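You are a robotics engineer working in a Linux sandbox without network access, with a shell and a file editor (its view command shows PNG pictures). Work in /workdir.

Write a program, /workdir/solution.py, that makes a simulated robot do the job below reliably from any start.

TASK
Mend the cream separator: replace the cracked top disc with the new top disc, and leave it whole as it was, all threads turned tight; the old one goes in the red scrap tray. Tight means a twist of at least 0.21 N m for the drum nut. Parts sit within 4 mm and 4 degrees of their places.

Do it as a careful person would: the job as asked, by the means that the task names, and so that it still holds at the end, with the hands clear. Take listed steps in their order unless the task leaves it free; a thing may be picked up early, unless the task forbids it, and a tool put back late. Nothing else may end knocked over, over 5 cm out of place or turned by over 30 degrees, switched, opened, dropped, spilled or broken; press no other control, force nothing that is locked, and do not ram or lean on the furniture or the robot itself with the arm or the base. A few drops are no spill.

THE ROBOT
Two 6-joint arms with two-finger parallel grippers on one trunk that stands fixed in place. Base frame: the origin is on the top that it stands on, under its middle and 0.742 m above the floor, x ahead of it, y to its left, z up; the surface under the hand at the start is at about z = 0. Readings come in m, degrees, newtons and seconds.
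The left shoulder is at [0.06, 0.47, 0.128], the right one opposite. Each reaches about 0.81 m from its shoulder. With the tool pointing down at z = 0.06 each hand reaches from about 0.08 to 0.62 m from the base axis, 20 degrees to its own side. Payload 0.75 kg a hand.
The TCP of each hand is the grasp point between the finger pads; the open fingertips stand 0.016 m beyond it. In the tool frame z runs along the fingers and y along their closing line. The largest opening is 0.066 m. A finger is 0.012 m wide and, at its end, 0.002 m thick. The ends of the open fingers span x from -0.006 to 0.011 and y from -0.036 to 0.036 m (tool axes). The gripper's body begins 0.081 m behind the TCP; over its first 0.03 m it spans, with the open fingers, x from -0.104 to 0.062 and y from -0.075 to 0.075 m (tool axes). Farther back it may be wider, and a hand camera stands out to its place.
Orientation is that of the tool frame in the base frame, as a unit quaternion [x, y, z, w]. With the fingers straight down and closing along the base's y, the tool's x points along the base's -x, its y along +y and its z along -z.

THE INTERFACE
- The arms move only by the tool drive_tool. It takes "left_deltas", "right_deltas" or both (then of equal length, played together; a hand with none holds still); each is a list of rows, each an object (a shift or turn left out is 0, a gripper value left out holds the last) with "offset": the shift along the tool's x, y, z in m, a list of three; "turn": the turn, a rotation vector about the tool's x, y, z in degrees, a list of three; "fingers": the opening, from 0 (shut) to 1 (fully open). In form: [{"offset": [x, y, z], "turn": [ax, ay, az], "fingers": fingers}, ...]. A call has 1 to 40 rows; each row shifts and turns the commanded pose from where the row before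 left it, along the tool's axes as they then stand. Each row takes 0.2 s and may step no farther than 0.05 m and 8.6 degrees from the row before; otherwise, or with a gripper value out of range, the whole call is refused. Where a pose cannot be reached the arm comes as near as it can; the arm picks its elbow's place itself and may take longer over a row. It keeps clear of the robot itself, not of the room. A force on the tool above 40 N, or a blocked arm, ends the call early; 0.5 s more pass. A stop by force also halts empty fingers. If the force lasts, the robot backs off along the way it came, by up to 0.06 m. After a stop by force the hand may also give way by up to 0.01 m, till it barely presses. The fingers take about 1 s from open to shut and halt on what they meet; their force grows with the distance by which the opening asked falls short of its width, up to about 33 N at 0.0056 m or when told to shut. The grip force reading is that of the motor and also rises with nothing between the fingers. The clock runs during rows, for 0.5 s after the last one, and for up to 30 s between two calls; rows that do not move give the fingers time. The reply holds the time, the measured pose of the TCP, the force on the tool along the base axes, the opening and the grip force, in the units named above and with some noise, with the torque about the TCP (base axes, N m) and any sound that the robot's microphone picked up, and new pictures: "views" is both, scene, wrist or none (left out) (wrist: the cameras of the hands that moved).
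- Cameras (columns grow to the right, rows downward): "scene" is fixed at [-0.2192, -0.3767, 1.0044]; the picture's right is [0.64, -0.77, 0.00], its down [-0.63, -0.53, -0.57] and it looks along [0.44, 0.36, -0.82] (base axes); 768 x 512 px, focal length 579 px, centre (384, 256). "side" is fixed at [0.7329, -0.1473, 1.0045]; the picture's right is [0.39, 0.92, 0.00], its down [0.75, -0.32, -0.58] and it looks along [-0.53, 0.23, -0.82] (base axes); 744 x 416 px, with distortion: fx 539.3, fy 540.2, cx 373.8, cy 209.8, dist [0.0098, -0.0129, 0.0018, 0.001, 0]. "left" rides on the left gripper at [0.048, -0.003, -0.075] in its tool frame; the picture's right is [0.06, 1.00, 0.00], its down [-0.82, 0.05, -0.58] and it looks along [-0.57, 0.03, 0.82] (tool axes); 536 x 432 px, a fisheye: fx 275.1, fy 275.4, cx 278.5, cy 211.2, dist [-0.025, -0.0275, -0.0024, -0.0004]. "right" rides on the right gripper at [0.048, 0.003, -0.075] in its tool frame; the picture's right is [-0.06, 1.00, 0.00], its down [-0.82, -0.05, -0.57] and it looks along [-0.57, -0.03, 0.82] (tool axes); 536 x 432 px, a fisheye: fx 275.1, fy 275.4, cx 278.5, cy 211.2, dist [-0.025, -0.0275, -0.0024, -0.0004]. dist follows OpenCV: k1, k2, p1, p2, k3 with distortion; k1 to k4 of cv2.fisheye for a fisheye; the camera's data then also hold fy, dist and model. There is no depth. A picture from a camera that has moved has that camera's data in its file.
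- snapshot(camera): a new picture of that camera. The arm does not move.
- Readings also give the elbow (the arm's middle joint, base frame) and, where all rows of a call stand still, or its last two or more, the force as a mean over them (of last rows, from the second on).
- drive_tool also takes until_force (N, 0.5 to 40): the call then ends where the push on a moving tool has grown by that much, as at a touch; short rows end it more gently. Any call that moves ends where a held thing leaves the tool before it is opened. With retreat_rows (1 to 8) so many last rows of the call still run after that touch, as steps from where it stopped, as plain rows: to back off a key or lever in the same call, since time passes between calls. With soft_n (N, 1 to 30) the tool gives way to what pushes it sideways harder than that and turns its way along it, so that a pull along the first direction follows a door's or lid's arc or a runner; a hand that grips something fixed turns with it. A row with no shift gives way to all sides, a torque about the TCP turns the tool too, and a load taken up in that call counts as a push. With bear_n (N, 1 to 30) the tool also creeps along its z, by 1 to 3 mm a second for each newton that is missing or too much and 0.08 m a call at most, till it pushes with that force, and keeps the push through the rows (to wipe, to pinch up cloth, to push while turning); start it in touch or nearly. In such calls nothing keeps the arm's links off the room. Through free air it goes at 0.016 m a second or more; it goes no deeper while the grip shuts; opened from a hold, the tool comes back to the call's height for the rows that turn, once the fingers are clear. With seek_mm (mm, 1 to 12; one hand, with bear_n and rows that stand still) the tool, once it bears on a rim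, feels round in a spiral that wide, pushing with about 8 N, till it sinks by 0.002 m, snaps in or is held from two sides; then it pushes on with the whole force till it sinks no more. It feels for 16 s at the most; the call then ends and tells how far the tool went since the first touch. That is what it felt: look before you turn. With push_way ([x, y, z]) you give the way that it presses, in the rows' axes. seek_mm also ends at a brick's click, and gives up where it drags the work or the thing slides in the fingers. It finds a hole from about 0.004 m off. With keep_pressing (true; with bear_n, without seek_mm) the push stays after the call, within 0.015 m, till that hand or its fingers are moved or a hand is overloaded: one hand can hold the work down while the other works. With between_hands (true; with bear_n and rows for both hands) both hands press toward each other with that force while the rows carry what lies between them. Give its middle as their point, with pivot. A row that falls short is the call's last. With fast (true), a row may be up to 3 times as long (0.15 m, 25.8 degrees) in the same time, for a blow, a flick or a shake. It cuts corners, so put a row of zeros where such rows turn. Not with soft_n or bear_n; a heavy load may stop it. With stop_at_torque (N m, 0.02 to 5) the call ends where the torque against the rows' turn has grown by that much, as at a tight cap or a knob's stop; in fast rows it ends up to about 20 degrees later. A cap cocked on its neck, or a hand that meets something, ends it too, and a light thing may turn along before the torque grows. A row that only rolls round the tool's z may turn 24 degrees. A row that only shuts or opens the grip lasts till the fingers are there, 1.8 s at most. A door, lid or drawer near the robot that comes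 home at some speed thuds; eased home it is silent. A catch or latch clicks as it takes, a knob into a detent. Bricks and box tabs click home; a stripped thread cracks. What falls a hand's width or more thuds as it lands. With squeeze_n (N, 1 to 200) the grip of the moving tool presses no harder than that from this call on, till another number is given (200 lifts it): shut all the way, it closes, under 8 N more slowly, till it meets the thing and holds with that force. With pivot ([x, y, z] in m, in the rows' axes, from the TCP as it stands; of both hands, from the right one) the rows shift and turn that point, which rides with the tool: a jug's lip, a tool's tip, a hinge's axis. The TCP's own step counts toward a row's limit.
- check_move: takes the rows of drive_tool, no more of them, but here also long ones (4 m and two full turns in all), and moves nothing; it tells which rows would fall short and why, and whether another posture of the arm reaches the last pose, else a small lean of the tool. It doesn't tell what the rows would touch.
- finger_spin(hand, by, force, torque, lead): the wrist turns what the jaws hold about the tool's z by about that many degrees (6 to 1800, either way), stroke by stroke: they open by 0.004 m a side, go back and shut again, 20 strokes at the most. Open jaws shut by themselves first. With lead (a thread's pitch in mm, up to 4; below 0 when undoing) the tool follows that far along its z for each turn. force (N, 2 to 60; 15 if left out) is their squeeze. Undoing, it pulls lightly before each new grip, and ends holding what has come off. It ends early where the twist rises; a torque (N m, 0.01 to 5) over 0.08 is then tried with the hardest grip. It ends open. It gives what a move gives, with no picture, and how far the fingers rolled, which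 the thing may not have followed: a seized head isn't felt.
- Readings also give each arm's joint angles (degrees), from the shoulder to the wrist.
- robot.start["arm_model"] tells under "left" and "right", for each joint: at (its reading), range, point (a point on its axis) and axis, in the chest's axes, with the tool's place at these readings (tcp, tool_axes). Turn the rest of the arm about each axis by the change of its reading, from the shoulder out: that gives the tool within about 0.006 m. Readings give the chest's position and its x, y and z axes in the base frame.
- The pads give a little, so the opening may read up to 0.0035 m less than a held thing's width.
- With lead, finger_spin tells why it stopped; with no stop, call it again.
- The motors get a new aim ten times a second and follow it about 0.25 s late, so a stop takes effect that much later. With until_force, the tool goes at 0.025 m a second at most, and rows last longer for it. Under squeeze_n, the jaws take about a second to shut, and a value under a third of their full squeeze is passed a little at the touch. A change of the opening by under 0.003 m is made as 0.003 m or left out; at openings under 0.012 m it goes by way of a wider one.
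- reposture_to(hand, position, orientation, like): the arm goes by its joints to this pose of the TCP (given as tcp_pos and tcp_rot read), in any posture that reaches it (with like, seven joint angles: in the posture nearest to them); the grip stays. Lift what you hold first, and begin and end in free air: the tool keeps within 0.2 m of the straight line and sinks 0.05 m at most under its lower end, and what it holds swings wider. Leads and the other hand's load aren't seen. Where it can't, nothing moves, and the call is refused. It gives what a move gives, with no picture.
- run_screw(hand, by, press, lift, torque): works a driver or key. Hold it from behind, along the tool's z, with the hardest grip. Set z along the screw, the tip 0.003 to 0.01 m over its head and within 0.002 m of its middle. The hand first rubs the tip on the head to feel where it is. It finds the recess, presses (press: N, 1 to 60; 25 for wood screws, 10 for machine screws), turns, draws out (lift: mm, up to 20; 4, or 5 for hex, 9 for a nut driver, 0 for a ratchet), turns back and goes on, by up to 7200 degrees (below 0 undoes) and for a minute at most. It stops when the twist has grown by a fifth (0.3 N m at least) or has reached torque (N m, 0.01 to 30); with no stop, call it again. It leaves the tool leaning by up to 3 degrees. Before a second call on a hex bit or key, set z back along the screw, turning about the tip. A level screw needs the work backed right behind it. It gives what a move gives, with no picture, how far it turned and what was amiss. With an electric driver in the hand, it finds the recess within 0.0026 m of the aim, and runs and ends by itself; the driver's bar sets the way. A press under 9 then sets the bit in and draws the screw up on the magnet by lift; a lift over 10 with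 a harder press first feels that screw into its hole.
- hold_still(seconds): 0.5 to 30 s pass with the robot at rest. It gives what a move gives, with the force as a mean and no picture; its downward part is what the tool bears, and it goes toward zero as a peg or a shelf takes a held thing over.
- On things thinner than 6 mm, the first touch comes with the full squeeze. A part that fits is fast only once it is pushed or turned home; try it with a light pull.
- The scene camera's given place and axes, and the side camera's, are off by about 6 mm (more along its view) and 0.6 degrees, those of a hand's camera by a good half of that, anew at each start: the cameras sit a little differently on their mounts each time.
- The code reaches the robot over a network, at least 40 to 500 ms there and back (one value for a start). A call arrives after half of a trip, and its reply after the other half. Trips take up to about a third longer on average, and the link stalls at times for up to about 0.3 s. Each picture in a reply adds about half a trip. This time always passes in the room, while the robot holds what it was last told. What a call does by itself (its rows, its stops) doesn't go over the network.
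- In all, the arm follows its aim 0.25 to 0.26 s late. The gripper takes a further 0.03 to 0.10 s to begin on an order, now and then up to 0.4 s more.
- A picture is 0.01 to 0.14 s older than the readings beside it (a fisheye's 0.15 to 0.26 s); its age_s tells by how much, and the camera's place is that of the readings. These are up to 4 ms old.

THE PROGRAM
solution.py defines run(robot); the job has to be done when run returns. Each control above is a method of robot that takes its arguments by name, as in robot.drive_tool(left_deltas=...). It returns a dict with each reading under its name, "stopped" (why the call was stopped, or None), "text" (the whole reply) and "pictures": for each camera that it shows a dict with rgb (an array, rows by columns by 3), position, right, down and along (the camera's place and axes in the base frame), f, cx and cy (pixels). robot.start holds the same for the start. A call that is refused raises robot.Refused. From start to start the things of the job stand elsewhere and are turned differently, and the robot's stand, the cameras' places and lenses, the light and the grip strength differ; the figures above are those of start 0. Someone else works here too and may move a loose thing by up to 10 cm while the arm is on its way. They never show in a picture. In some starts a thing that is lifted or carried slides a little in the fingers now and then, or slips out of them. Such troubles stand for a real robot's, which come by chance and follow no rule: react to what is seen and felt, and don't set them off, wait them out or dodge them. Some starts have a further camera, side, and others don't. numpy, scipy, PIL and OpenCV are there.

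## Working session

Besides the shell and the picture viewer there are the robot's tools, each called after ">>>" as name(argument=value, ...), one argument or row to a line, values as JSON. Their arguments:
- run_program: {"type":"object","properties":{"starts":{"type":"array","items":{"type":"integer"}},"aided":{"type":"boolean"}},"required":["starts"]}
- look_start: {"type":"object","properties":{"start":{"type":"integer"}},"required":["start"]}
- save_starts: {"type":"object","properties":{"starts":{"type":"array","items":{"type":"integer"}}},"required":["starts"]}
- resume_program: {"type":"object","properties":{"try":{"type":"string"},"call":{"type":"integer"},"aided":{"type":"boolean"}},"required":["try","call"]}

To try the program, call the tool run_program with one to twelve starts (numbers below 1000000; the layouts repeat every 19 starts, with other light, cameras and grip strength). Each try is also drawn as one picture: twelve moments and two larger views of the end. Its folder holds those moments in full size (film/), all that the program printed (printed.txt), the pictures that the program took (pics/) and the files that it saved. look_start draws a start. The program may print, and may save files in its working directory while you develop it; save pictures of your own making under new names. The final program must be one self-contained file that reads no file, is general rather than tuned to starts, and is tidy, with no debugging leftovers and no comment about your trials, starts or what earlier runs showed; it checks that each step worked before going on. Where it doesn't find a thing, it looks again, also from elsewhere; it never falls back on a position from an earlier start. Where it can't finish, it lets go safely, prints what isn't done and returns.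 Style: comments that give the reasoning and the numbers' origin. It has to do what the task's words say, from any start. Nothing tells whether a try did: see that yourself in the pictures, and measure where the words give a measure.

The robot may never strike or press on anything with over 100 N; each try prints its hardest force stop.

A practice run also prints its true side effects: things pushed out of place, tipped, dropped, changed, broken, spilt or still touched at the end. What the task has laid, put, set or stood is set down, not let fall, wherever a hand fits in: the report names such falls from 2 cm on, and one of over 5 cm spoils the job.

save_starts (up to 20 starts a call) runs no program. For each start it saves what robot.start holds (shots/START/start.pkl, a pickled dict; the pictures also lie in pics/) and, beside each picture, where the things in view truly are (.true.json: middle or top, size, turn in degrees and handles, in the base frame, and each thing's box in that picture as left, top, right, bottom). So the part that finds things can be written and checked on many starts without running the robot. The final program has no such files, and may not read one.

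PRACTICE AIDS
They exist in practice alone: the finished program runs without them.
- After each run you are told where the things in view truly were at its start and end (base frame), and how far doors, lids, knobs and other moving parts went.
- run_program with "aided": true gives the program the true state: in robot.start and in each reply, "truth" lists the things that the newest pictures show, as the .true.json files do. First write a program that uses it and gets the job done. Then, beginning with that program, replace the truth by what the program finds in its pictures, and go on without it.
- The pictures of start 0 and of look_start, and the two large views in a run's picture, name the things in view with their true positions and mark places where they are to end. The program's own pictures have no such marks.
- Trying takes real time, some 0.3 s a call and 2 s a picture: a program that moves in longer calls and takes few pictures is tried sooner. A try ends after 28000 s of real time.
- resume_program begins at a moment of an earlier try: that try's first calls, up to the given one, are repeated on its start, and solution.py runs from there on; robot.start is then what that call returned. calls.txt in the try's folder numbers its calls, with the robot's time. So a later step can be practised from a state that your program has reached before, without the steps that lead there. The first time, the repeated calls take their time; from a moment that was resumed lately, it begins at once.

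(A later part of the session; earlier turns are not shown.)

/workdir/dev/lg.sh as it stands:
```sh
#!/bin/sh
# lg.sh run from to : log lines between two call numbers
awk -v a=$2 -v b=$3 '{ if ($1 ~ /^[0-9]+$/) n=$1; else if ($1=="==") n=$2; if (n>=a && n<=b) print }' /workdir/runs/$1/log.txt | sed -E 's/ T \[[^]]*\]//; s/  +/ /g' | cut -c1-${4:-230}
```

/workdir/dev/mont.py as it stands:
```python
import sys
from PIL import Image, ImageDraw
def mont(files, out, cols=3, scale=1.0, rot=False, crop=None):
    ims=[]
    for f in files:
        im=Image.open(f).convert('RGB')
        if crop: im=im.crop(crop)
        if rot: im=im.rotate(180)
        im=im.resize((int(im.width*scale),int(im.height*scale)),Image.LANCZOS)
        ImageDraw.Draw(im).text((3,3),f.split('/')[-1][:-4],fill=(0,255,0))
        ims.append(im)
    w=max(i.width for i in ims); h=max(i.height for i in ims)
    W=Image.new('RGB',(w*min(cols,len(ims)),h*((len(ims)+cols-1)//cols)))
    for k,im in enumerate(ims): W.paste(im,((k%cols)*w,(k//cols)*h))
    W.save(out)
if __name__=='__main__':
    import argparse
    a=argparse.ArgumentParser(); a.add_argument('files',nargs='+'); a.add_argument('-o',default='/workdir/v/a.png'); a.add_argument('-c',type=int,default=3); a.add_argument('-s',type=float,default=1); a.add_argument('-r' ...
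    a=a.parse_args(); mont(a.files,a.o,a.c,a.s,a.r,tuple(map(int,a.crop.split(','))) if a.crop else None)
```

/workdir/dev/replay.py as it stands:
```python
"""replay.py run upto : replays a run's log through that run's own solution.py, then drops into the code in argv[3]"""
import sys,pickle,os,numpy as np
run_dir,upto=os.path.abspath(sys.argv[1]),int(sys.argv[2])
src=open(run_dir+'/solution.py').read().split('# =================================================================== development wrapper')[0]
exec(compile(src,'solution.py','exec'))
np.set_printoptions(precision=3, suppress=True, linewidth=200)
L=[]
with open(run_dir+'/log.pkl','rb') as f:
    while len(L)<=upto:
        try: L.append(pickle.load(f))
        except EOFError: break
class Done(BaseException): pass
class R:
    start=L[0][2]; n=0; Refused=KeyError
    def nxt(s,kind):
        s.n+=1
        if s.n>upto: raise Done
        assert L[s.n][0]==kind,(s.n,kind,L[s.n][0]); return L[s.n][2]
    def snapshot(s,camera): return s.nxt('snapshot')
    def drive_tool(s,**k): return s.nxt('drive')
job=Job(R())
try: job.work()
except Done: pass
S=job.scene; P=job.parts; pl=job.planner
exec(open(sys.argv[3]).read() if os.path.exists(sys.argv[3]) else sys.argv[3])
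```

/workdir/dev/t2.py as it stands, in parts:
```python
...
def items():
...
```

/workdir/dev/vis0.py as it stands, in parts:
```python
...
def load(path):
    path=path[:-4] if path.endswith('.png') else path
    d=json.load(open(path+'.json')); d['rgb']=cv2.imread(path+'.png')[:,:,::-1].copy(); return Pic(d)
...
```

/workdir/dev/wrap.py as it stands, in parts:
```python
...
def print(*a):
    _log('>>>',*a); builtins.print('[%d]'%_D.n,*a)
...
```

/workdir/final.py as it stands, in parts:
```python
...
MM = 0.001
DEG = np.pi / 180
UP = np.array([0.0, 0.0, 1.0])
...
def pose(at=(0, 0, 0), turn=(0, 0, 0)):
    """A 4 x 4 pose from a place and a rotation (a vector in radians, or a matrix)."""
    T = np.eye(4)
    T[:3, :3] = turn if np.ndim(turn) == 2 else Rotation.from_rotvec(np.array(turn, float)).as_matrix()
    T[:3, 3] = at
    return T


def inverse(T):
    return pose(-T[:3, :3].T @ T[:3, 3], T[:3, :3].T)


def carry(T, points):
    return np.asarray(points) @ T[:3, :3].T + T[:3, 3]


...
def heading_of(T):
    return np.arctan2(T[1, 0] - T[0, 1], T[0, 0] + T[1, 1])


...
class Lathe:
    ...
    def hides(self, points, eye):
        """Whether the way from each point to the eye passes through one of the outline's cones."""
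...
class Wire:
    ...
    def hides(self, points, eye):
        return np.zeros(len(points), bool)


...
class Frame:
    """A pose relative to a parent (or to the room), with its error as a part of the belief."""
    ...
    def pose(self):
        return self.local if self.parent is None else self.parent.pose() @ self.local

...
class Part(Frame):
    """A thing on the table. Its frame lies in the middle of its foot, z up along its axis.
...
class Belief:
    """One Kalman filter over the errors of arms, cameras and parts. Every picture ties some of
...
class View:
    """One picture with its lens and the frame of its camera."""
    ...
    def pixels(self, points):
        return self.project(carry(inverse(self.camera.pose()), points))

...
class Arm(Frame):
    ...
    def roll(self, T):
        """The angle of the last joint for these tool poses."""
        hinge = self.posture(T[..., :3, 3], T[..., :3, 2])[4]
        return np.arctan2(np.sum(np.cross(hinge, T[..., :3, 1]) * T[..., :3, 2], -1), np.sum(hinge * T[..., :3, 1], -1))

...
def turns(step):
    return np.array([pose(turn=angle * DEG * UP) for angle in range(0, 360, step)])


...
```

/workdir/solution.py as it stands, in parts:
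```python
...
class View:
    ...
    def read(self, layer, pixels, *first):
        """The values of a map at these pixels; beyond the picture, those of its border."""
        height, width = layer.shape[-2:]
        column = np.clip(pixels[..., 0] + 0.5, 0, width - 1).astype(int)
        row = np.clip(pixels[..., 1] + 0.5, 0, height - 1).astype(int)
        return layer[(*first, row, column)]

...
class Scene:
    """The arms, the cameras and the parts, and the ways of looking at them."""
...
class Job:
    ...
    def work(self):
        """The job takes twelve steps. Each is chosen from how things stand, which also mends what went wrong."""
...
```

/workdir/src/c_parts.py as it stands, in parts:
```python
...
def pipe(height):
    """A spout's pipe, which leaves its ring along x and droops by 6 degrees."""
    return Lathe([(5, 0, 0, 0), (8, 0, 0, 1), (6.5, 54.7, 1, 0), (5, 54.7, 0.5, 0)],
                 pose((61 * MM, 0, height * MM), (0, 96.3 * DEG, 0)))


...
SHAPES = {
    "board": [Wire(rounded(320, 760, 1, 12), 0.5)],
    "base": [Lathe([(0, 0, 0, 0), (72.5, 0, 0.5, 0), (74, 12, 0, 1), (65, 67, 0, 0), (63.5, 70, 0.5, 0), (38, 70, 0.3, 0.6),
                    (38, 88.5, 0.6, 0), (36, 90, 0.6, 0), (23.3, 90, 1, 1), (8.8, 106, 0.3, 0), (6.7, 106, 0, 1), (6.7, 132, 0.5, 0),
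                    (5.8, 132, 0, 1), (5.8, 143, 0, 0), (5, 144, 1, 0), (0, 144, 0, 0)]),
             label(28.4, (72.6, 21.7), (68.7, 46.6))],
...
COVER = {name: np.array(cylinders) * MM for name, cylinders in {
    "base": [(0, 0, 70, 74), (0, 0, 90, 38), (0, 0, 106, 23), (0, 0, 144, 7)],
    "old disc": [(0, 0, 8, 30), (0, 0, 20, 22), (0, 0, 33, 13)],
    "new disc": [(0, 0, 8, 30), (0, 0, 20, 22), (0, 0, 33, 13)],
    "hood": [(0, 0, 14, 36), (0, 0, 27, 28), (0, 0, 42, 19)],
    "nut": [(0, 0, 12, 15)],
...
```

```bash
cd /workdir; export OMP_NUM_THREADS=1 OPENBLAS_NUM_THREADS=1; cat > /tmp/e1.py <<'E'
for a in S.arms.values(): print(run_dir[-8:],a.side[0],(a.local[:6]/DEG).round(1),(a.local[6:9]/MM).round(1),'sd',(np.sqrt(np.diag(S.belief.covariance)[a.index][:6])/DEG).round(1),'base yaw %.1f'%(heading_of(S.base.pose())/DEG))
E
time (for s in 13 15 9 10; do python dev/replay.py runs/019_start$s 640 /tmp/e1.py & if [ $s = 15 ]; then wait; fi; done; wait) 2>&1 | grep -v "^Looking\|^The"
```

```text
_start15 l [ 1.5 -0.3 -0.1 -3.2  0.9  1.9] [ 3.5 -1.4 -2.3] sd [0.2 0.2 0.3 0.2 0.3 0.4] base yaw 0.5
_start15 r [-0.1  0.1 -0.4  0.6 -2.8 -5.6] [-5.6 -2.3  1.1] sd [0.2 0.1 0.2 0.1 0.1 0.1] base yaw 0.5
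_start13 l [ 0.3 -0.6  0.1 -4.7 -1.5 -3.2] [ 1.4  4.1 -1.2] sd [0.2 0.1 0.2 0.1 0.1 0.2] base yaw 2.1
_start13 r [-0.6 -0.3  0.4  1.7  0.  -1.1] [-2.3 -3.9  0.8] sd [0.2 0.1 0.2 0.1 0.2 0.2] base yaw 2.1
_start10 l [ 1.4  0.1 -0.2 -3.8  2.   2.9] [ 0.5  1.3 -0.1] sd [0.2 0.2 0.2 0.1 0.2 0.3] base yaw 1.3
_start10 r [ 0.4  0.3 -0.4 -1.3  2.   0.4] [ 1.3 -1.4 -0.2] sd [0.2 0.1 0.2 0.1 0.1 0.2] base yaw 1.3
9_start9 l [ 1.4  0.2 -0.2 -2.3  1.8 -2.6] [ 1.4 -0.8  0.8] sd [0.2 0.1 0.2 0.1 0.1 0.1] base yaw -0.6
9_start9 r [-1.1  0.2 -0.4  2.8  0.5 -3.9] [-2.4 -0.2 -0.4] sd [0.2 0.2 0.3 0.2 0.2 0.3] base yaw -0.6
real	3m26.315s
user	6m25.069s
sys	0m3.339s
```

```bash
cd /workdir; python mont.py runs/019_start15/ov/00{1,2}*_*.jpg -c 3 -s 0.6 2>&1 | tail -1; ls runs/019_start15/ov | head -8; dev/lg.sh 019_start15 14 28 200
```

```text
python3.13: can't open file '/workdir/mont.py': [Errno 2] No such file or directory
0014_scene.jpg
0014_side.jpg
0021_right.jpg
0023_right.jpg
0028_right.jpg
0031_right.jpg
0034_right.jpg
0036_right.jpg
 == 14 search tray
 FIND True 22/0.84/n73/z0.4 16/0.78/n86/z3.4 22/0.83/n73/z0.9 16/0.78/n86/z3.6 13/0.61/n73/z1.1 21/0.84/n73/z1.9 17/0.79/n86/z3.2 15/0.66/n75/z1.2 5/0.40/n86/z1.5 22/0.79/n86/z0.5 18/0.78/n73/z2.2 20/
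 == 16 search new disc
 FIND True 17/0.81/n47/z0.2 12/0.72/n49/z2.0 3/0.36/n44/z0.8 5/0.41/n46/z0.3 6/0.45/n47/z0.2 -0/0.27/n45/z1.5 15/0.73/n49/z0.2 14/0.78/n47/z2.0 5/0.42/n50/z0.3 5/0.41/n51/z0.3 -3/0.16/n47/z1.0 -1/0.21
 STOCK ['old disc'] old disc [-0. 0. 0.] [-0. -0. 0.] | hood [-0. 0. -0.] [ 0. 0. -0.] | nut [-0. 0. -0.] [-0. 0. 0.] | blue spout [ 0.2 0.6 -0. ] [ 0. 0. -0.] | yellow spout [-0.6 -0.4 -0.1] [-0. -0.
 == 18 advance old disc new disc hood nut blue spout yellow spout bowl
 == 18 transfer bowl board
 == 18 fetch bowl board
 == 18 pick right bowl 
 == 18 reach right bowl 
 19 41s r 2 d [0 0 0] [0 0 0] 0.3333333333333333 -> [ 280.1 -432.3 296.5] F [1.0, 0.3, 0.7] op 22.7 0.0 j -0.1 
 == 19 travel right 
 20 44s r 12 d [-117. 279.5 52.1] [-8.5 -1.8 10.8] -> [ 353.7 -137. 264.7] F [-2.3, -2.4, -2.4] op 22.7 0.0 j 47.9 
 see hand True 63/0.76/n464/z4.4 base [360.5 -54.7 12.1] tilt 0.1 yaw -2.9 [err [5. 0. 0.] tilt 0 yaw -90.0] 
 see hand True 1/0.28/n39/z0.3 13/0.77/n39/z0.9 PIPE yellow spout [360.1 -54. 115. ] tilt 0.1 yaw -114.6 [err [ 5. 1. -0.] tilt 0 yaw -110.0] rel [-0.4 -0. -0.1] [-0. -0. -4.8] seat -109.8
 bowl [359.9 -54.1 155.2] tilt 0.2 yaw -3.0 [err [ 5. 1. -0.] tilt 0 yaw -90.0]
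 == 21 align right bowl 
 22 46s r 2 d [-9.1 -2.9 9.8] [1.6 2.4 3.3] -> [ 361.8 -137.3 255. ] F [-3.0, -2.5, -2.7] op 22.7 0.1 j 49.9 
 see hand True 74/0.79/n432/z2.5 base [360.5 -53.9 12.1] tilt 0.1 yaw -3.1 [err [5. 1. 0.] tilt 0 yaw -90.0] 
 see hand True 13/0.75/n40/z0.3 PIPE yellow spout [360.5 -53.3 115. ] tilt 0.1 yaw -114.4 [err [ 6. 1. -0.] tilt 0 yaw -110.0] rel [-0.4 -0.1 -0.1] [-0. -0. -4.8] seat -109.6
 bowl [360.4 -53.5 155.2] tilt 0.2 yaw -3.1 [err [ 5. 2. -0.] tilt 0 yaw -90.0]
 miss [ 1.2 -0.6 -0.2] 0.6 deg True
 24 49s r 7 d [-1.9 -2.9 20.7] [ 0.5 -0.1 0.3] {'until_force': 10} -> [ 363.8 -135.8 236.8] F [1.9, 0.8, 2.3] op 22.7 0.1 j 50.0 
 25 51s r 4 d [ 0.4 -3.6 10.2] [ 0.3 -0. -0.2] {'until_force': 10} -> [ 363.3 -137. 221.8] F [1.4, 2.0, 1.2] op 22.7 0.0 j 49.8 
 lower left -4.5
 == 25 align right bowl 
 26 52s r 2 d [ 0.7 -0.9 -3.6] [-0.3 -0.5 -0.2] -> [ 363.7 -138.7 221.3] F [2.2, 2.2, 1.6] op 22.7 0.1 j 49.7 
 27 53s r 2 d [ 1.2 0.8 -3.9] [-0.5 -0.2 -0.2] -> [ 363. -139.3 224.8] F [2.7, 2.9, 1.0] op 22.7 0.0 j 49.4 
 see hand True 84/0.81/n386/z1.9 base [360.9 -53.3 12.1] tilt 0.1 yaw -3.1 [err [6. 2. 0.] tilt 0 yaw -90.0] 
 see hand True 15/0.76/n48/z0.3 PIPE yellow spout [360.8 -52.6 115. ] tilt 0.1 yaw -114.4 [err [ 6. 2. -0.] tilt 0 yaw -110.0] rel [-0.3 -0.2 -0.1] [-0. -0. -4.8] seat -109.6
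 bowl [360.8 -52.9 155.2] tilt 0.2 yaw -3.1 [err [ 6. 2. -0.] tilt 0 yaw -90.0]
 miss [-0.3 1.7 0.1] 0.2 deg False
```

```bash
cd /workdir; ls; ls dev; python dev/mont.py runs/019_start16/ov/0554_scene.jpg runs/019_start16/ov/0554_side.jpg runs/019_start16/ov/0570_right.jpg runs/019_start16/ov/0580_right.jpg -c 2 -s 0.8 2>&1 | tail -1
```

```text
build.sh
dev
final.py
pics
runs
shots
solution.py
src
src_015
src_016
start0
v
base0.py
base1.py
bundle.py
e1.py
e10.py
e11.py
e2.py
e3.py
e4.py
e5.py
e6.py
e7.py
e8.py
e9.py
ed.py
eng0.py
finger.pkl
fitfinger.py
hist.py
lg.sh
lib.py
mont.py
mount.pkl
ortho.py
replay.py
t1.py
t10.py
t2.pkl
t2.py
t3.py
t4.pkl
t4.py
t5.py
t6.py
t7.py
t8.py
t9.py
vis0.py
wrap.py
zoom.py
```

View /workdir/v/a.png

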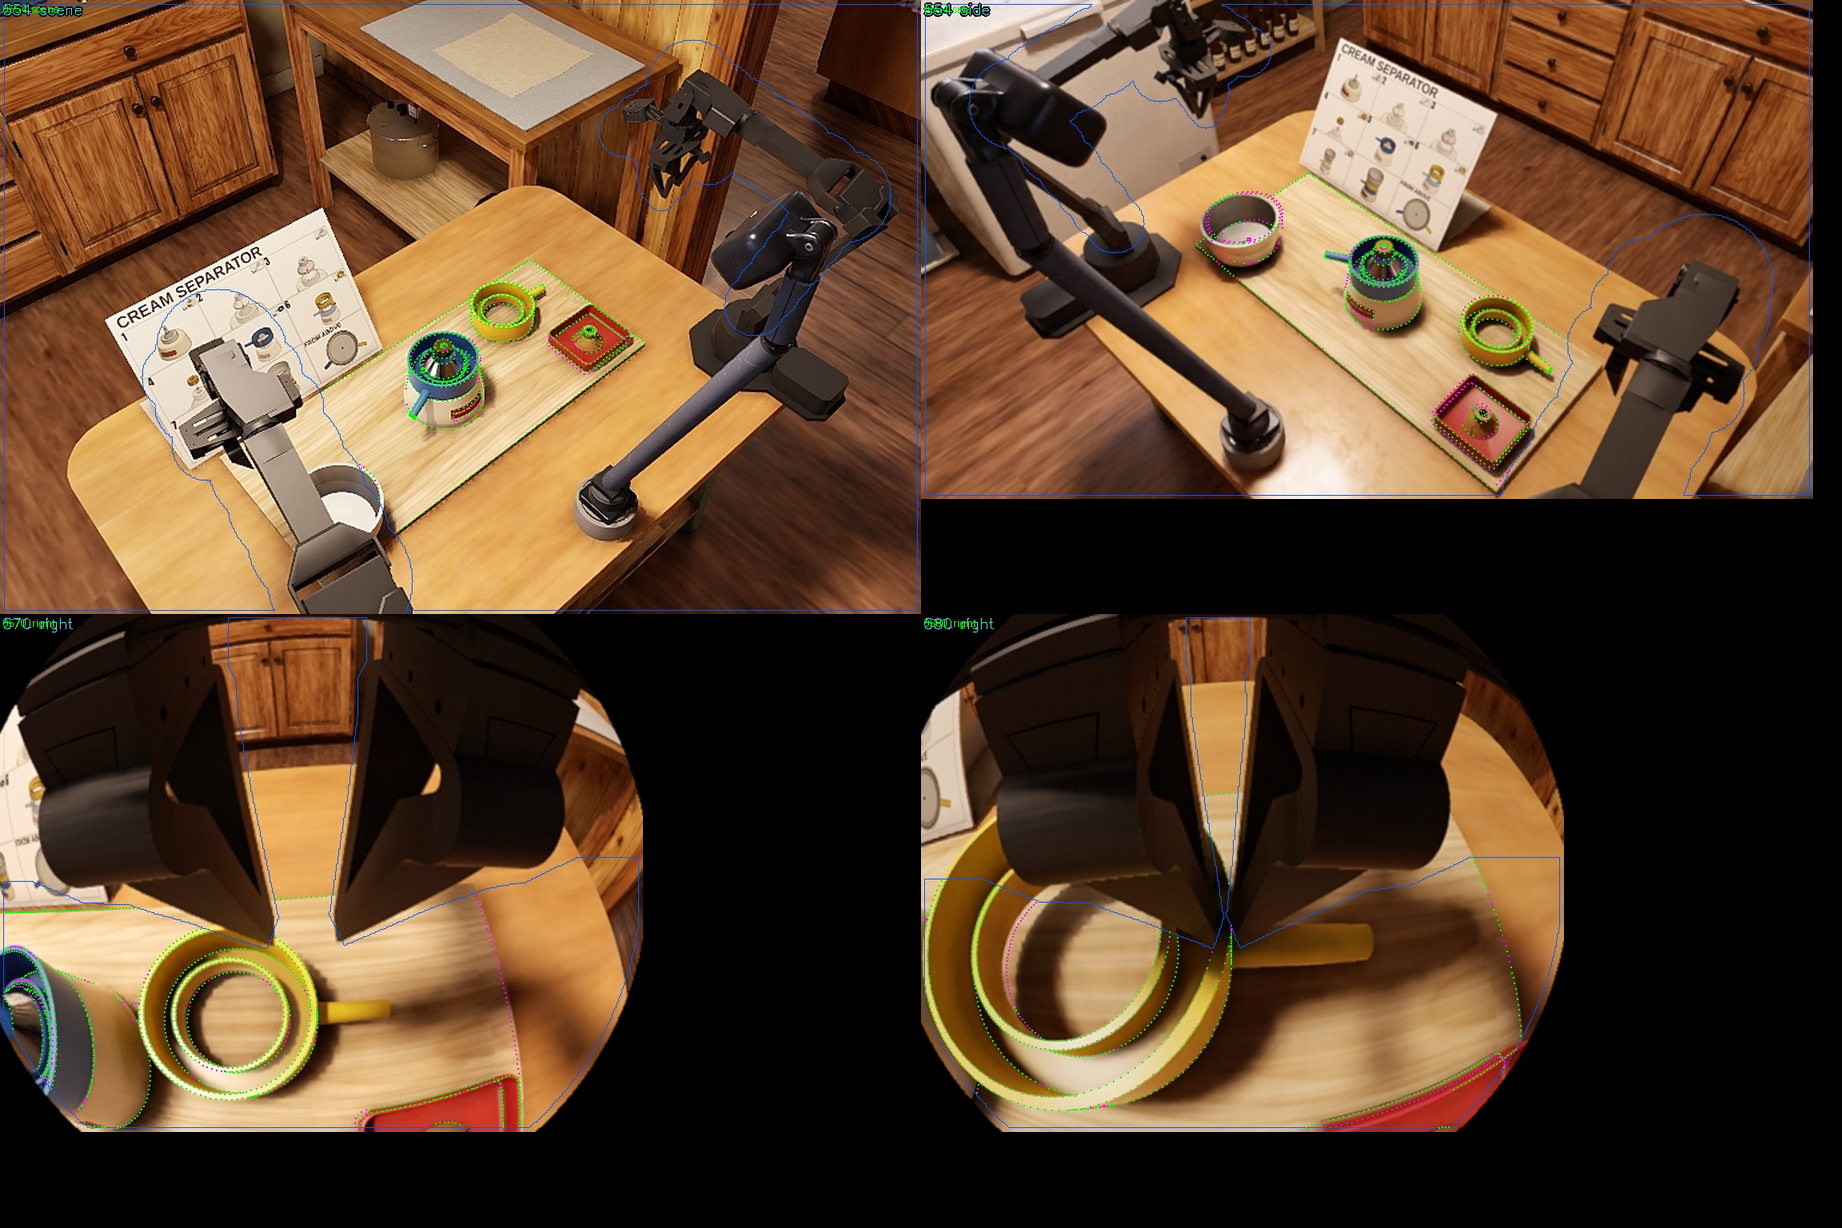

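```bash
cd /workdir; export OMP_NUM_THREADS=1 OPENBLAS_NUM_THREADS=1; cat > dev/dump.py <<'E'
"""dump.py run : replays a run and stores, for each view that see_pipes gets, the picture, the open mask, the camera pose and all parts' poses"""
import sys,pickle,os,numpy as np
run_dir=os.path.abspath(sys.argv[1])
src=open(run_dir+'/solution.py').read().split('# =================================================================== development wrapper')[0]
exec(compile(src,'solution.py','exec'))
L=[]
with open(run_dir+'/log.pkl','rb') as f:
    while True:
        try: L.append(pickle.load(f))
        except EOFError: break
class Done(BaseException): pass
class R:
    start=L[0][2]; n=0; Refused=KeyError
    def nxt(s,kind):
        s.n+=1
        if s.n>=len(L): raise Done
        assert L[s.n][0]==kind,(s.n,kind,L[s.n][0]); return L[s.n][2]
    def snapshot(s,camera):
        r=s.nxt('snapshot'); ids[id(r['pictures'][camera]['rgb'])]=(s.n,camera); return r
    def drive_tool(s,**k): return s.nxt('drive')
ids={}; out=[]; old=Scene.see_pipes
def hook(self,view):
    old(self,view)
    n,cam=ids[id(view.rgb)]
    out.append(dict(n=n,cam=cam,pic=L[n][2]['pictures'][cam],truth=L[n][2].get('truth',[]),open=view.open,T=view.camera.pose(),parts={k:p.pose() for k,p in self.parts.items()},parents={k:getattr(p.parent,'side',p.parent is not None) for k,p in self.parts.items()}))
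Scene.see_pipes=hook
job=Job(R())
try: job.work()
except Done: pass
pickle.dump(out,open(run_dir+'/views.pkl','wb'))
E
time (for s in 16 13 15 9; do python dev/dump.py runs/019_start$s & if [ $s = 13 ]; then wait; fi; done; wait) 2>&1 | grep -v "^Looking\|^The"; ls -la runs/019_start16/views.pkl; df -h /workdir | tail -1
```

```text
-rw-r--r-- 1 agent agent 204336214 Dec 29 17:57 runs/019_start16/views.pkl
/dev/vda        252G  8.7G   73G  11% /
real	3m32.072s
user	6m35.823s
sys	0m3.946s
```

```bash
cd /workdir; export OMP_NUM_THREADS=1 OPENBLAS_NUM_THREADS=1; cat > dev/t11.py <<'E'
exec(open('/workdir/dev/lib.py').read())
def setup(d):
    B=Belief(); P={n:Part(B,n,s) for n,s in SHAPES.items()}
    for n,p in P.items(): p.local=d['parts'][n]
    v=View(d['pic'],Frame(B,d['T'],np.zeros((6,6)))); v.open=d['open']; return B,P,v
def tints(view,points):
    eye=view.camera.pose()[:3,3]; flat=points.reshape(-1,3); px=view.pixels(flat)
    seen=view.read(view.open,px)>0
    for part in view.camera.belief.parts:
        back=inverse(part.pose())
        seen[seen]=~part.shapes[0].hides(carry(back,flat[seen]),carry(back,eye))
    c=np.log(view.read(view.image.transpose(2,0,1),px,slice(None)).T+20)
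    t=c-c.mean(1)[:,None]; t[~seen]=np.nan
    return t.reshape(points.shape)
def evidence(view,spout):
    T=spout.pose(); pipe=spout.shapes[1]; top=COVER[spout.name][0,2]
    R=turns(3)
    ring=tints(view,carry(T,R[:,:3,:3]@[51*MM,0,top-30*MM]))
    axis=carry(pipe.place,np.outer(np.linspace(12,48,5)*MM,UP))
    t=tints(view,carry(T,np.einsum('aij,rj->ari',R[:,:3,:3],axis)))
    if np.isfinite(ring[:,0]).sum()<10: return None
    d=np.linalg.norm(t-np.nanmedian(ring,0),axis=2)
    e=np.minimum(np.roll(d,4,0),np.roll(d,-4,0))-d
    return np.nan_to_num(np.clip(e,-.3,.3)).mean(1), np.isfinite(e[0]).sum()
for run in sys.argv[1:]:
    D=pickle.load(open(f'/workdir/runs/{run}/views.pkl','rb')); res={}
    for d in D:
        B,P,v=setup(d)
        for n in ('blue spout','yellow spout'):
            r=evidence(v,P[n])
            if r is None: continue
            e,vis=r; a=(np.arange(120)*3+180)%360-180; k=e.argmax(); far=np.abs(a)>12
            res.setdefault((n,'hand' if v.fisheye else 'fixed'),[]).append((d['n'],vis,e[~far].max(),e[far].max(),a[far][e[far].argmax()]))
    for k,r in res.items():
        r=np.array(r); vis=r[:,1]>=4
        print(run,k,len(r),'visible',vis.sum(),'true pct',np.percentile(r[vis,2],[0,10,50,90]).round(2) if vis.any() else '','false pct',np.percentile(r[:,3],[50,90,100]).round(2),[(int(x[0]),int(x[4]),round(x[3],2)) for x in r if x[3]>0.1][:8])
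E
python dev/t11.py 019_start16 019_start13 019_start15 019_start9 2>&1 | sed 's/np.float64//g'
```

```text
019_start16 ('yellow spout', 'fixed') 39 visible 20 true pct [-0.01 -0.    0.25  0.27] false pct [0.02 0.19 0.3 ] [(566, 174, (0.22)), (567, -180, (0.24)), (599, -177, (0.18)), (600, -171, (0.24)), (662, -171, (0.3)), (663, -171, (0.18))]
019_start16 ('yellow spout', 'hand') 62 visible 4 true pct [-0.    0.08  0.28  0.3 ] false pct [0.02 0.05 0.18] [(603, -174, (0.18))]
019_start16 ('blue spout', 'fixed') 24 visible 14 true pct [0.15 0.24 0.24 0.3 ] false pct [0.03 0.06 0.1 ] [(566, 111, (0.1))]
019_start16 ('blue spout', 'hand') 29 visible 5 true pct [0.18 0.19 0.28 0.3 ] false pct [0.04 0.07 0.09] []
019_start13 ('blue spout', 'fixed') 27 visible 16 true pct [0.02 0.03 0.24 0.3 ] false pct [0.06 0.08 0.09] []
019_start13 ('yellow spout', 'fixed') 36 visible 21 true pct [0.08 0.09 0.16 0.27] false pct [0.02 0.04 0.05] []
019_start13 ('yellow spout', 'hand') 20 visible 3 true pct [0.13 0.15 0.22 0.28] false pct [0.01 0.05 0.17] [(54, 15, (0.17))]
019_start13 ('blue spout', 'hand') 29 visible 3 true pct [0.17 0.18 0.23 0.29] false pct [0.05 0.1  0.11] [(90, -84, (0.11)), (387, 147, (0.1)), (523, -81, (0.1))]
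019_start15 ('yellow spout', 'fixed') 36 visible 33 true pct [0.19 0.19 0.22 0.24] false pct [0.03 0.06 0.07] []
019_start15 ('blue spout', 'fixed') 20 visible 5 true pct [0.24 0.24 0.24 0.3 ] false pct [0.08 0.09 0.09] []
019_start15 ('yellow spout', 'hand') 62 visible 24 true pct [0.   0.01 0.23 0.3 ] false pct [0.03 0.04 0.06] []
019_start15 ('blue spout', 'hand') 22 visible 0 true pct  false pct [0.03 0.06 0.07] []
019_start9 ('yellow spout', 'fixed') 35 visible 20 true pct [0.24 0.24 0.29 0.3 ] false pct [0.05 0.06 0.07] []
019_start9 ('yellow spout', 'hand') 31 visible 2 true pct [0.12 0.14 0.21 0.28] false pct [0.02 0.1  0.2 ] [(53, 15, (0.2)), (67, 15, (0.1)), (702, 15, (0.15))]
019_start9 ('blue spout', 'fixed') 29 visible 6 true pct [0.24 0.24 0.26 0.28] false pct [0.03 0.04 0.05] []
019_start9 ('blue spout', 'hand') 53 visible 7 true pct [0.21 0.22 0.27 0.3 ] false pct [0.01 0.06 0.1 ] []
```

```bash
cd /workdir; grep -l "slipped\|left the\|leaves" runs/01[5-9]*/log.txt; for f in $(grep -l "slipped" runs/01[5-9]*/log.txt); do echo "== $f"; grep -n -B9 "slipped" $f | grep -E "^[0-9]+-  +[0-9]+ |slipped|==" | sed -E 's/ T \[[^]]*\]//; s/  +/ /g; s/^[0-9]+[-:]//' | cut -c1-260 | tail -7; done
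```

```text
runs/019_start16/log.txt
runs/019_start2/log.txt
runs/019_start6/log.txt
== runs/019_start16/log.txt
 209 394s l 6 d [ -0.4 -3.3 129.5] [-0.2 -0.4 -0.5] -> [391.6 235.2 69.2] F [0.8, -0.4, 1.1] op 0.0 25.7 j 72.5 stopped in row 6 (left hand): the held thing left the tool; the commanded pose is now the measured one 
>>> Looking again, since the nut has slipped out of the fingers.
== runs/019_start2/log.txt
 == 192 transfer nut board
 == 192 fetch nut board
 == 192 put right nut board 
 == 192 bring right nut board 
 == 192 travel right 
 193 278s r 40 d [ 17.4 -30.4 1.3] [ -0.2 0.1 274. ] -> [383. -82.8 183.1] F [3.1, 3.1, 0.8] op 0.0 24.9 j -76.1 stopped in row 12 (right hand): the held thing left the tool; the commanded pose is now the measured one 
>>> Looking again, since the nut has slipped out of the fingers.
== runs/019_start6/log.txt
 545 850s l 2 d [0 0 0] [0 0 0] 0.0 -> [314.6 304.7 53.9] F [-1.3, 0.5, 5.4] op 2.4 33.0 j -4.1 
 == 545 take_up left blue spout
 == 545 lift left blue spout board
 546 852s l 5 d [-11.1 1.7 -27.8] [-0.4 0. -0.3] -> [311.4 307.8 76.2] F [0.3, 0.2, -2.1] op 2.4 32.6 j -2.7 
 == 547 travel left 
 548 855s l 8 d [ -49. 6.8 -130.3] [-1.3 -0. -1.5] -> [312.6 311.2 210.6] F [0.0, -0.6, -1.3] op 0.0 23.2 j -0.8 stopped in row 7 (left hand): the held thing left the tool; the commanded pose is now the measured one ['heard: thud']
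>>> Looking again, since the blue spout has slipped out of the fingers.
```

```bash
cd /workdir; dev/lg.sh 019_start12 296 335 235 | grep -v "PIPE\|== .* align\|== .* travel"; echo; dev/lg.sh 019_start9 340 362 235 | grep -v "PIPE\|== .* align\|== .* travel"
```

```text
 296 456s l 8 d [ 74.6 166.4 -35.9] [ -6.3 0. -12.4] -> [360.6 44.6 209.6] F [3.2, -3.3, 1.6] op 25.0 32.9 j -9.9 
 see hand True 29/0.74/n251/z0.5 new disc [359.4 43.1 168.3] tilt 0.9 yaw 14.2 [err [1. 1. 1.] tilt 2 yaw -150.0] 
 see hand True 16/0.73/n60/z0.7 base [354.9 45.8 11.9] tilt 0.1 yaw -1.1 [err [-0. 1. -0.] tilt 0 yaw -90.0] 
 held rel aim [ 4.4 -2.6 66.5] [ 0.7 0.4 15.3]
 298 458s l 2 d [ 6.5 -2.4 2. ] [-0. -0.8 0.3] -> [357.3 48.1 205.1] F [2.4, -3.5, 0.6] op 25.0 33.2 j -10.4 
 299 459s l 2 d [-0.3 -1.5 -0. ] [ 0.4 -0.1 -0. ] -> [355.6 46.9 205.5] F [2.5, -2.9, 0.8] op 25.0 33.4 j -10.2 
 see hand True 27/0.70/n252/z0.1 new disc [355. 45. 164.3] tilt 0.2 yaw 13.8 [err [0. 0. 1.] tilt 1 yaw -150.0] 
 see hand True 17/0.72/n66/z0.5 base [354.9 45.6 11.9] tilt 0.1 yaw -1.1 [err [ 0. 1. -0.] tilt 0 yaw -90.0] 
 held rel aim [-0.3 -0.6 62.5] [-0. 0.1 14.9]
 miss [ 0.3 0.6 -0.5] 0.1 deg True
 301 462s l 6 d [ 8.1 1.1 15.6] [-0.2 0. -0.1] {'until_force': 10} -> [355.8 47.7 192. ] F [1.5, -1.7, 0.7] op 25.0 33.2 j -10.3 
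 302 463s l 4 d [ 4.4 0.3 11. ] [-0. 0.4 -0.1] {'until_force': 10} -> [355.6 46.7 187.3] F [-0.4, -1.1, 0.8] op 25.0 33.2 j -10.6 
 303 464s l 3 d [3.1 0.9 6.4] [-0. 0.8 -0.1] {'until_force': 10} -> [355.4 47.1 182.6] F [-0.3, 0.5, 0.2] op 25.0 33.3 j -10.6 
 304 466s l 2 d [0.5 0.8 2.4] [-0. 0.5 -0.1] {'until_force': 10} -> [354.7 47.6 176. ] F [-1.9, 2.7, 0.1] op 25.0 33.2 j -10.6 
 lower left -4.2
 305 467s l 2 d [-3.1 1. -3.2] [-0.3 -0.6 0. ] -> [355.9 47. 178.6] F [-1.6, 1.9, -1.7] op 25.0 32.9 j -10.6 
 see hand True 25/0.66/n251/z0.4 new disc [354.7 45.1 137.4] tilt 0.6 yaw 13.8 [err [-0. 1. 1.] tilt 2 yaw -150.0] 
 see hand True 20/0.72/n92/z0.6 base [355. 45.5 11.9] tilt 0.1 yaw -1.1 [err [ 0. 1. -0.] tilt 0 yaw -90.0] 
 held rel aim [-0.5 -0.4 35.9] [ 0.4 0.4 14.9]
 miss [0.5 0.4 1.1] 0.6 deg True
 307 469s l 8 d [12.7 1.5 24.8] [-0.4 -0.5 -0.1] {'until_force': 10} -> [356.8 46.6 174.3] F [-0.6, 0.4, -1.6] op 25.0 32.8 j -10.7 stopped in row 5 (left hand): the force on the tool changed by as much as was asked; the commanded pose
 308 471s l 7 d [10.9 0.5 20.6] [-0. 0.2 -0.3] {'until_force': 10} -> [356.2 47.4 162.9] F [-1.7, 2.8, -1.1] op 25.0 32.7 j -10.2 stopped in row 7 (left hand): the force on the tool changed by as much as was asked; the commanded pose n
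 309 473s l 4 d [ 4.9 0.4 10.8] [ 0.3 0.1 -0.1] {'until_force': 10} -> [356.5 46.9 163.1] F [-1.4, 1.7, -0.2] op 25.0 32.8 j -10.4 stopped in row 4 (left hand): the force on the tool changed by as much as was asked; the commanded pose 
 310 474s l 5 d [ 5.5 0.4 10.7] [0.2 0.4 0. ] {'until_force': 10} -> [355.8 47.6 162.9] F [-2.1, 2.3, -1.8] op 25.0 34.0 j -10.4 stopped in row 4 (left hand): the force on the tool changed by as much as was asked; the commanded pose no
 lower left 19.9
>>> The new disc is held up 20 mm above its place.
 == 310 bring left new disc 
 311 476s l 4 d [-24.3 -1.6 -48.3] [ 0.2 -0. 0.3] -> [356.4 46.4 204.3] F [-0.3, 0.4, -1.4] op 25.0 32.9 j -9.5 
 312 477s l 2 d [ -4.2 -0.9 -12.1] [-0.1 -1.3 0.4] -> [355.2 47.7 218.5] F [0.0, -1.8, -0.1] op 25.0 33.0 j -10.0 
 313 478s l 2 d [-0.3 0.2 1.7] [ 0.3 0.3 -0.3] -> [355.1 47.3 222.9] F [-0.7, 0.9, -1.7] op 25.0 33.2 j -9.9 
 see hand True 29/0.72/n252/z0.3 new disc [355. 45. 182.] tilt 0.4 yaw 13.7 [err [ 1. -0. 1.] tilt 1 yaw -150.0] 
 see hand True 16/0.73/n57/z0.3 base [354.9 45.5 11.9] tilt 0.1 yaw -1.1 [err [ 0. 0. -0.] tilt 0 yaw -90.0] 
 held rel aim [-0.3 -0.5 79.9] [-0.2 -0.4 14.9]
 315 480s l 2 d [ 8.1 1.2 15.9] [ 0.2 0.3 -0.4] -> [356.4 46.2 213.9] F [0.6, -1.3, 1.2] op 25.0 33.2 j -10.0 
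 316 481s l 2 d [4.6 0.3 7.3] [-0.1 1. 0.2] -> [356.1 47. 209.2] F [0.6, -0.8, 0.9] op 25.0 33.4 j -10.1 
 317 482s l 2 d [1.6 0. 3.5] [-0. 0.9 0.2] -> [356.2 48.1 200.9] F [-1.0, 3.3, -1.4] op 25.0 33.4 j -10.3 
 318 484s l 2 d [-2.9 -0.8 -3.5] [ 0. -0.6 0. ] -> [356.4 47.5 203.4] F [-2.4, 2.7, -1.4] op 25.0 32.7 j -10.1 
 see hand True 28/0.70/n252/z0.2 new disc [355.7 46.1 162.2] tilt 0.6 yaw 13.9 [err [1. 1. 1.] tilt 2 yaw -150.0] 
 see hand True 16/0.70/n66/z0.6 base [354.9 45.6 11.9] tilt 0.1 yaw -1.1 [err [ 0. 1. -0.] tilt 0 yaw -90.0] 
 held rel aim [ 0.5 0.4 60.5] [ 0.5 0.2 15. ]
 miss [-0.5 -0.4 1.5] 0.5 deg True
 320 486s l 5 d [ 7.1 -0. 13.8] [-0. -0.5 -0.1] {'until_force': 10} -> [356.8 46.5 191.2] F [1.4, -1.1, 2.1] op 25.0 32.9 j -10.2 
 321 488s l 4 d [5.6 0.1 9.5] [0.1 0.2 0. ] {'until_force': 10} -> [356.8 46.6 183.1] F [0.7, 0.2, 1.2] op 25.0 33.0 j -10.4 
 322 489s l 2 d [ 1.9 -0.1 2.3] [0. 0.5 0. ] {'until_force': 10} -> [356.3 47.2 179.8] F [1.1, 0.3, 0.4] op 25.0 33.0 j -10.7 
 lower left -0.4
 see hand True 25/0.66/n253/z0.2 new disc [355.1 45.3 138.9] tilt 0.1 yaw 13.7 [err [0. 0. 1.] tilt 1 yaw -150.0] 
 see hand True 19/0.71/n90/z0.8 base [354.9 45.6 11.9] tilt 0.1 yaw -1.1 [err [ 0. 1. -0.] tilt 0 yaw -90.0] 
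 held rel aim [ 0. -0.3 37.4] [-0.1 -0. 14.9]
 miss [-0. 0.3 -0.4] 0.2 deg True
 324 492s l 9 d [13.3 1.1 26.2] [-0.2 0.1 -0.2] {'until_force': 10} -> [355.8 47.4 151.2] F [0.0, -1.7, 1.1] op 25.0 33.3 j -11.3 
 325 494s l 4 d [3.2 0.8 7.6] [-0.2 0. -0.2] {'until_force': 10} -> [356.3 47.3 144.5] F [-2.4, 3.3, 7.4] op 25.0 32.8 j -11.4 
 326 495s l 2 d [0.5 0.2 1.5] [-0. 0.1 -0.2] {'until_force': 10} -> [356.5 47.2 144.1] F [-3.3, 4.5, 9.7] op 25.0 33.3 j -10.9 
 lower left 1.2
 == 326 let_go left new disc 
 327 498s l 2 d [0 0 0] [0 0 0] 0.6969696969696969 -> [356.8 47. 144.1] F [0.3, -2.0, 0.8] op 46.0 0.1 j -10.8 
 328 499s l 4 d [-21.5 -1.3 -42.8] [ 0.2 -0. 0.2] -> [354.8 47.2 170.6] F [-0.1, 0.2, -2.4] op 46.0 0.0 j -10.0 
 329 500s l 3 d [-10. 0.5 -19.1] [-0.8 -2.4 0.6] -> [356.4 47.8 191.3] F [-0.1, -0.1, -0.3] op 46.0 0.0 j -10.0 
 330 502s l 2 d [-1.1 -0.6 -0.4] [ 0.1 -0.1 0.1] -> [357.2 46.9 194.5] F [-0.3, 0.1, -2.1] op 46.0 0.1 j -9.9 
 see hand True 43/0.71/n253/z2.1 base [354.8 45.6 11.9] tilt 0.1 yaw -1.1 [err [-0. 1. -0.] tilt 0 yaw -90.0] 
 new disc [355.6 44.3 102.3] tilt 0.2 yaw 13.9 [err [ 1. 0. -0.] tilt 0 yaw -150.0]
 see hand True 25/0.76/n132/z1.2 new disc [355.6 44.3 102.4] tilt 0.3 yaw 13.9 [err [ 1. 0. -0.] tilt 0 yaw -150.0] rel [ 0.7 -1.3 0.5] [-0.3 -0.2 15. ] 
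 == 331 take_stock
 == 331 go_home left
 332 506s l 15 d [ 268.9 210.5 -197. ] [ -8.4 23.5 -50.6] -> [278.4 432.1 294.5] F [0.2, 0.2, -0.3] op 46.0 0.0 j -4.1 
 == 332 go_home right
 missing False 45/0.80/n200/z0.4 24/0.61/n162/z0.6 base [354.7 45.7 11.9] tilt 0.1 yaw -1.1
 missing False 32/0.69/n145/z1.6 6/0.57/n34/z1.8 tray [ 260.4 -249.9 12. ] tilt 0.0 yaw 0.5 [err [-10. 0. 0.] tilt 0 yaw -90.0]
 missing False 24/0.84/n80/z0.2 19/0.82/n58/z0.4 hood [245.8 171.2 12. ] tilt 0.1 yaw -0.2 [err [-0. 1. 0.] tilt 0 yaw -89.0]
 missing False 7/0.93/n13/z0.3 10/0.87/n21/z0.3 nut [399.5 233.6 11.8] tilt 0.1 yaw -60.3 [err [ 2. 2. -0.] tilt 0 yaw 62.0]
 missing False -inf/0.00/n0/z0.0 26/0.75/n145/z0.9 blue spout [446.6 354. 11.6] tilt 0.1 yaw 120.1 [err [ 1. -0. -0.] tilt 0 yaw 120.0]
 missing False 31/0.80/n200/z0.8 20/0.72/n98/z1.3 yellow spout [ 423.9 -165.2 11.6] tilt 0.1 yaw -89.8 [err [-0. 1. -1.] tilt 0 yaw -90.0]
 missing False 7/0.95/n11/z0.2 25/0.75/n130/z0.5 bowl [276.5 345.9 12. ] tilt 0.3 yaw -0.2 [err [ 1. 1. -0.] tilt 0 yaw -89.0]
 STOCK ['hood'] new disc [ 0.7 -1.3 0.5] [-0.3 -0.2 15. ]
 == 334 advance hood nut blue spout yellow spout bowl
 == 334 transfer hood 
 == 334 fetch hood 
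 == 334 pick left hood 
 == 334 reach left hood 
 335 509s l 2 d [0 0 0] [0 0 0] 0.8484848484848485 -> [277.8 433.4 295.1] F [-0.7, 0.8, -1.0] op 55.9 0.1 j -4.3 

 341 448s l 2 d [ 0.8 -1.1 -0. ] [ 0.3 0.2 -0. ] -> [352.4 38.5 181.9] F [0.5, -0.1, 1.0] op 24.8 33.4 j -10.4 
 see hand True 26/0.69/n236/z0.3 new disc [356.4 44.9 140.2] tilt 0.5 yaw 14.5 [err [1. 1. 1.] tilt 1 yaw 36.0] 
 see hand True 21/0.69/n118/z0.6 base [355.5 45.7 11.9] tilt 0.1 yaw -0.6 [err [ 1. 1. -0.] tilt 0 yaw -90.0] 
 held rel aim [ 0.8 -0.8 38.4] [-0.4 0.2 15.2]
 miss [-0.8 0.8 -1.4] 0.5 deg False
 343 450s l 2 d [ 0.8 -0.3 -0. ] [ 0.1 0.2 -0. ] -> [351. 40.5 179. ] F [-1.4, 2.4, -0.9] op 24.8 32.6 j -10.4 
 344 450s l 2 d [-2.6 0.6 -0. ] [-0.2 -0.7 0. ] -> [351.9 39.4 179.7] F [-1.6, 2.4, -0.4] op 24.8 33.0 j -10.4 
 345 452s l 2 d [-1.2 0.2 -0. ] [-0. -0.3 0. ] -> [352.3 38.6 180.3] F [-1.8, 1.3, -0.6] op 24.8 32.9 j -10.4 
 see hand True 26/0.69/n237/z0.2 new disc [356.3 45.2 138.2] tilt 0.4 yaw 14.6 [err [0. 1. 1.] tilt 1 yaw 36.0] 
 see hand True 20/0.67/n122/z0.7 base [355.5 45.6 11.9] tilt 0.1 yaw -0.6 [err [ 1. 1. -0.] tilt 0 yaw -90.0] 
 held rel aim [ 0.7 -0.5 36.5] [-0.2 0.3 15.2]
 miss [-0.7 0.5 0.5] 0.4 deg True
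 347 454s l 9 d [14. -2.8 24.7] [-0.1 0. 0.5] {'until_force': 10} -> [352.3 37.8 175.7] F [-2.1, 2.4, 0.2] op 24.8 32.4 j -10.7 stopped in row 4 (left hand): the force on the tool changed by as much as was asked; the commanded pose now
 348 455s l 7 d [11.5 -1.6 20.6] [-0.1 0.4 0.4] {'until_force': 10} -> [351.8 38.3 175.2] F [-1.1, 2.6, -1.1] op 24.4 33.4 j -10.7 stopped in row 4 (left hand): the force on the tool changed by as much as was asked; the commanded pose 
 349 457s l 7 d [10.6 -1.4 20.5] [-0.1 -0.1 0.1] {'until_force': 10} -> [352.4 38. 171.1] F [-0.9, 2.9, -1.3] op 23.3 32.6 j -10.7 stopped in row 6 (left hand): the force on the tool changed by as much as was asked; the commanded pose 
 350 458s l 6 d [ 9.2 -1.6 16.6] [0.1 0.4 0.2] {'until_force': 10} -> [352.5 37.6 166. ] F [-0.6, 1.0, 1.5] op 23.3 33.2 j -11.3 stopped in row 6 (left hand): the force on the tool changed by as much as was asked; the commanded pose no
 351 460s l 5 d [ 7.1 -1.2 11.9] [ 0.1 0.6 -0.1] {'until_force': 10} -> [352.4 37.9 167.3] F [-0.9, 1.1, -1.5] op 23.3 32.7 j -11.2 stopped in row 4 (left hand): the force on the tool changed by as much as was asked; the commanded pose
 352 462s l 5 d [ 7.4 -1.4 13.2] [ 0.2 0.5 -0.3] {'until_force': 10} -> [351.6 37.5 166.3] F [-1.5, 0.4, -0.7] op 23.3 32.8 j -11.4 stopped in row 4 (left hand): the force on the tool changed by as much as was asked; the commanded pose
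 lower left 22.2
>>> The new disc is held up 22 mm above its place.
 == 352 bring left new disc 
 353 463s l 4 d [-24.7 3.7 -45.4] [-0.2 0. -0.3] -> [353. 37.3 209.3] F [0.2, 0.5, -1.4] op 23.3 33.2 j -10.6 
 354 464s l 2 d [-3.1 -0. -8.4] [-0.2 -1.7 -0. ] -> [352.8 36.9 217.2] F [0.7, -3.8, 0.3] op 23.3 33.2 j -10.5 
 355 465s l 2 d [ 1. 0.6 -1.7] [-0.5 -0. -0. ] -> [353.5 38.2 219.5] F [2.4, -3.3, 1.1] op 23.3 33.3 j -10.0 
 see hand True -6/0.25/n237/z3.5 11/0.54/n220/z3.3 new disc [352.8 52. 179. ] tilt 19.0 yaw 15.3 [err [ 2. -1. -0.] tilt 23 yaw 48.0] 
 see hand True 18/0.67/n92/z0.6 base [355.6 45.7 11.9] tilt 0.1 yaw -0.6 [err [ 1. 1. -0.] tilt 0 yaw -90.0] 
 held rel aim [-3.1 6.3 76.7] [17.1 8. 14.9]
 357 467s l 4 d [12.5 -5. 6. ] [ -1.4 -18.8 0.7] -> [346.4 42.7 207.7] F [2.1, -3.1, -0.2] op 23.3 32.8 j -16.2 
 see hand True 14/0.63/n218/z4.1 25/0.68/n218/z0.6 new disc [355. 48.2 165.3] tilt 3.6 yaw 14.4 [err [ 1. 0. -0.] tilt 4 yaw 50.0] 
 see hand True 22/0.73/n113/z1.5 base [355.8 45.4 11.9] tilt 0.1 yaw -0.6 [err [ 1. 0. -0.] tilt 0 yaw -90.0] 
 held rel aim [-0.8 2.4 64.1] [ 3.4 0. 15. ]
 miss [ 0.7 -2.4 -1.9] 3.4 deg False
 359 469s l 2 d [0.2 0.2 0.1] [ 0.6 -3.1 -1. ] -> [346. 42.1 208.1] F [1.6, -2.9, 0.0] op 23.3 33.3 j -21.1 
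 see hand True 27/0.71/n219/z0.3 new disc [355.3 44.5 167. ] tilt 0.1 yaw 14.2 [err [ 1. -0. 1.] tilt 1 yaw 49.0] 
 see hand True 20/0.72/n110/z1.8 base [355.9 45. 11.9] tilt 0.1 yaw -0.6 [err [ 1. -0. -0.] tilt 0 yaw -90.0] 
 held rel aim [-0.8 -0. 65. ] [ 0. -0. 14.9]
 miss [ 0.8 0. -3. ] 0.1 deg True
 361 471s l 7 d [15.3 -1. 12.8] [-0. -0. -0.] {'until_force': 10} -> [345.1 43.4 199.9] F [0.2, -0.9, 0.9] op 23.3 33.0 j -23.7 
 362 473s l 4 d [6.5 0.4 9.1] [ 0.3 1.3 -0.1] {'until_force': 10} -> [347. 42.5 187.2] F [-0.7, 1.0, -0.7] op 23.3 33.8 j -25.6 
```

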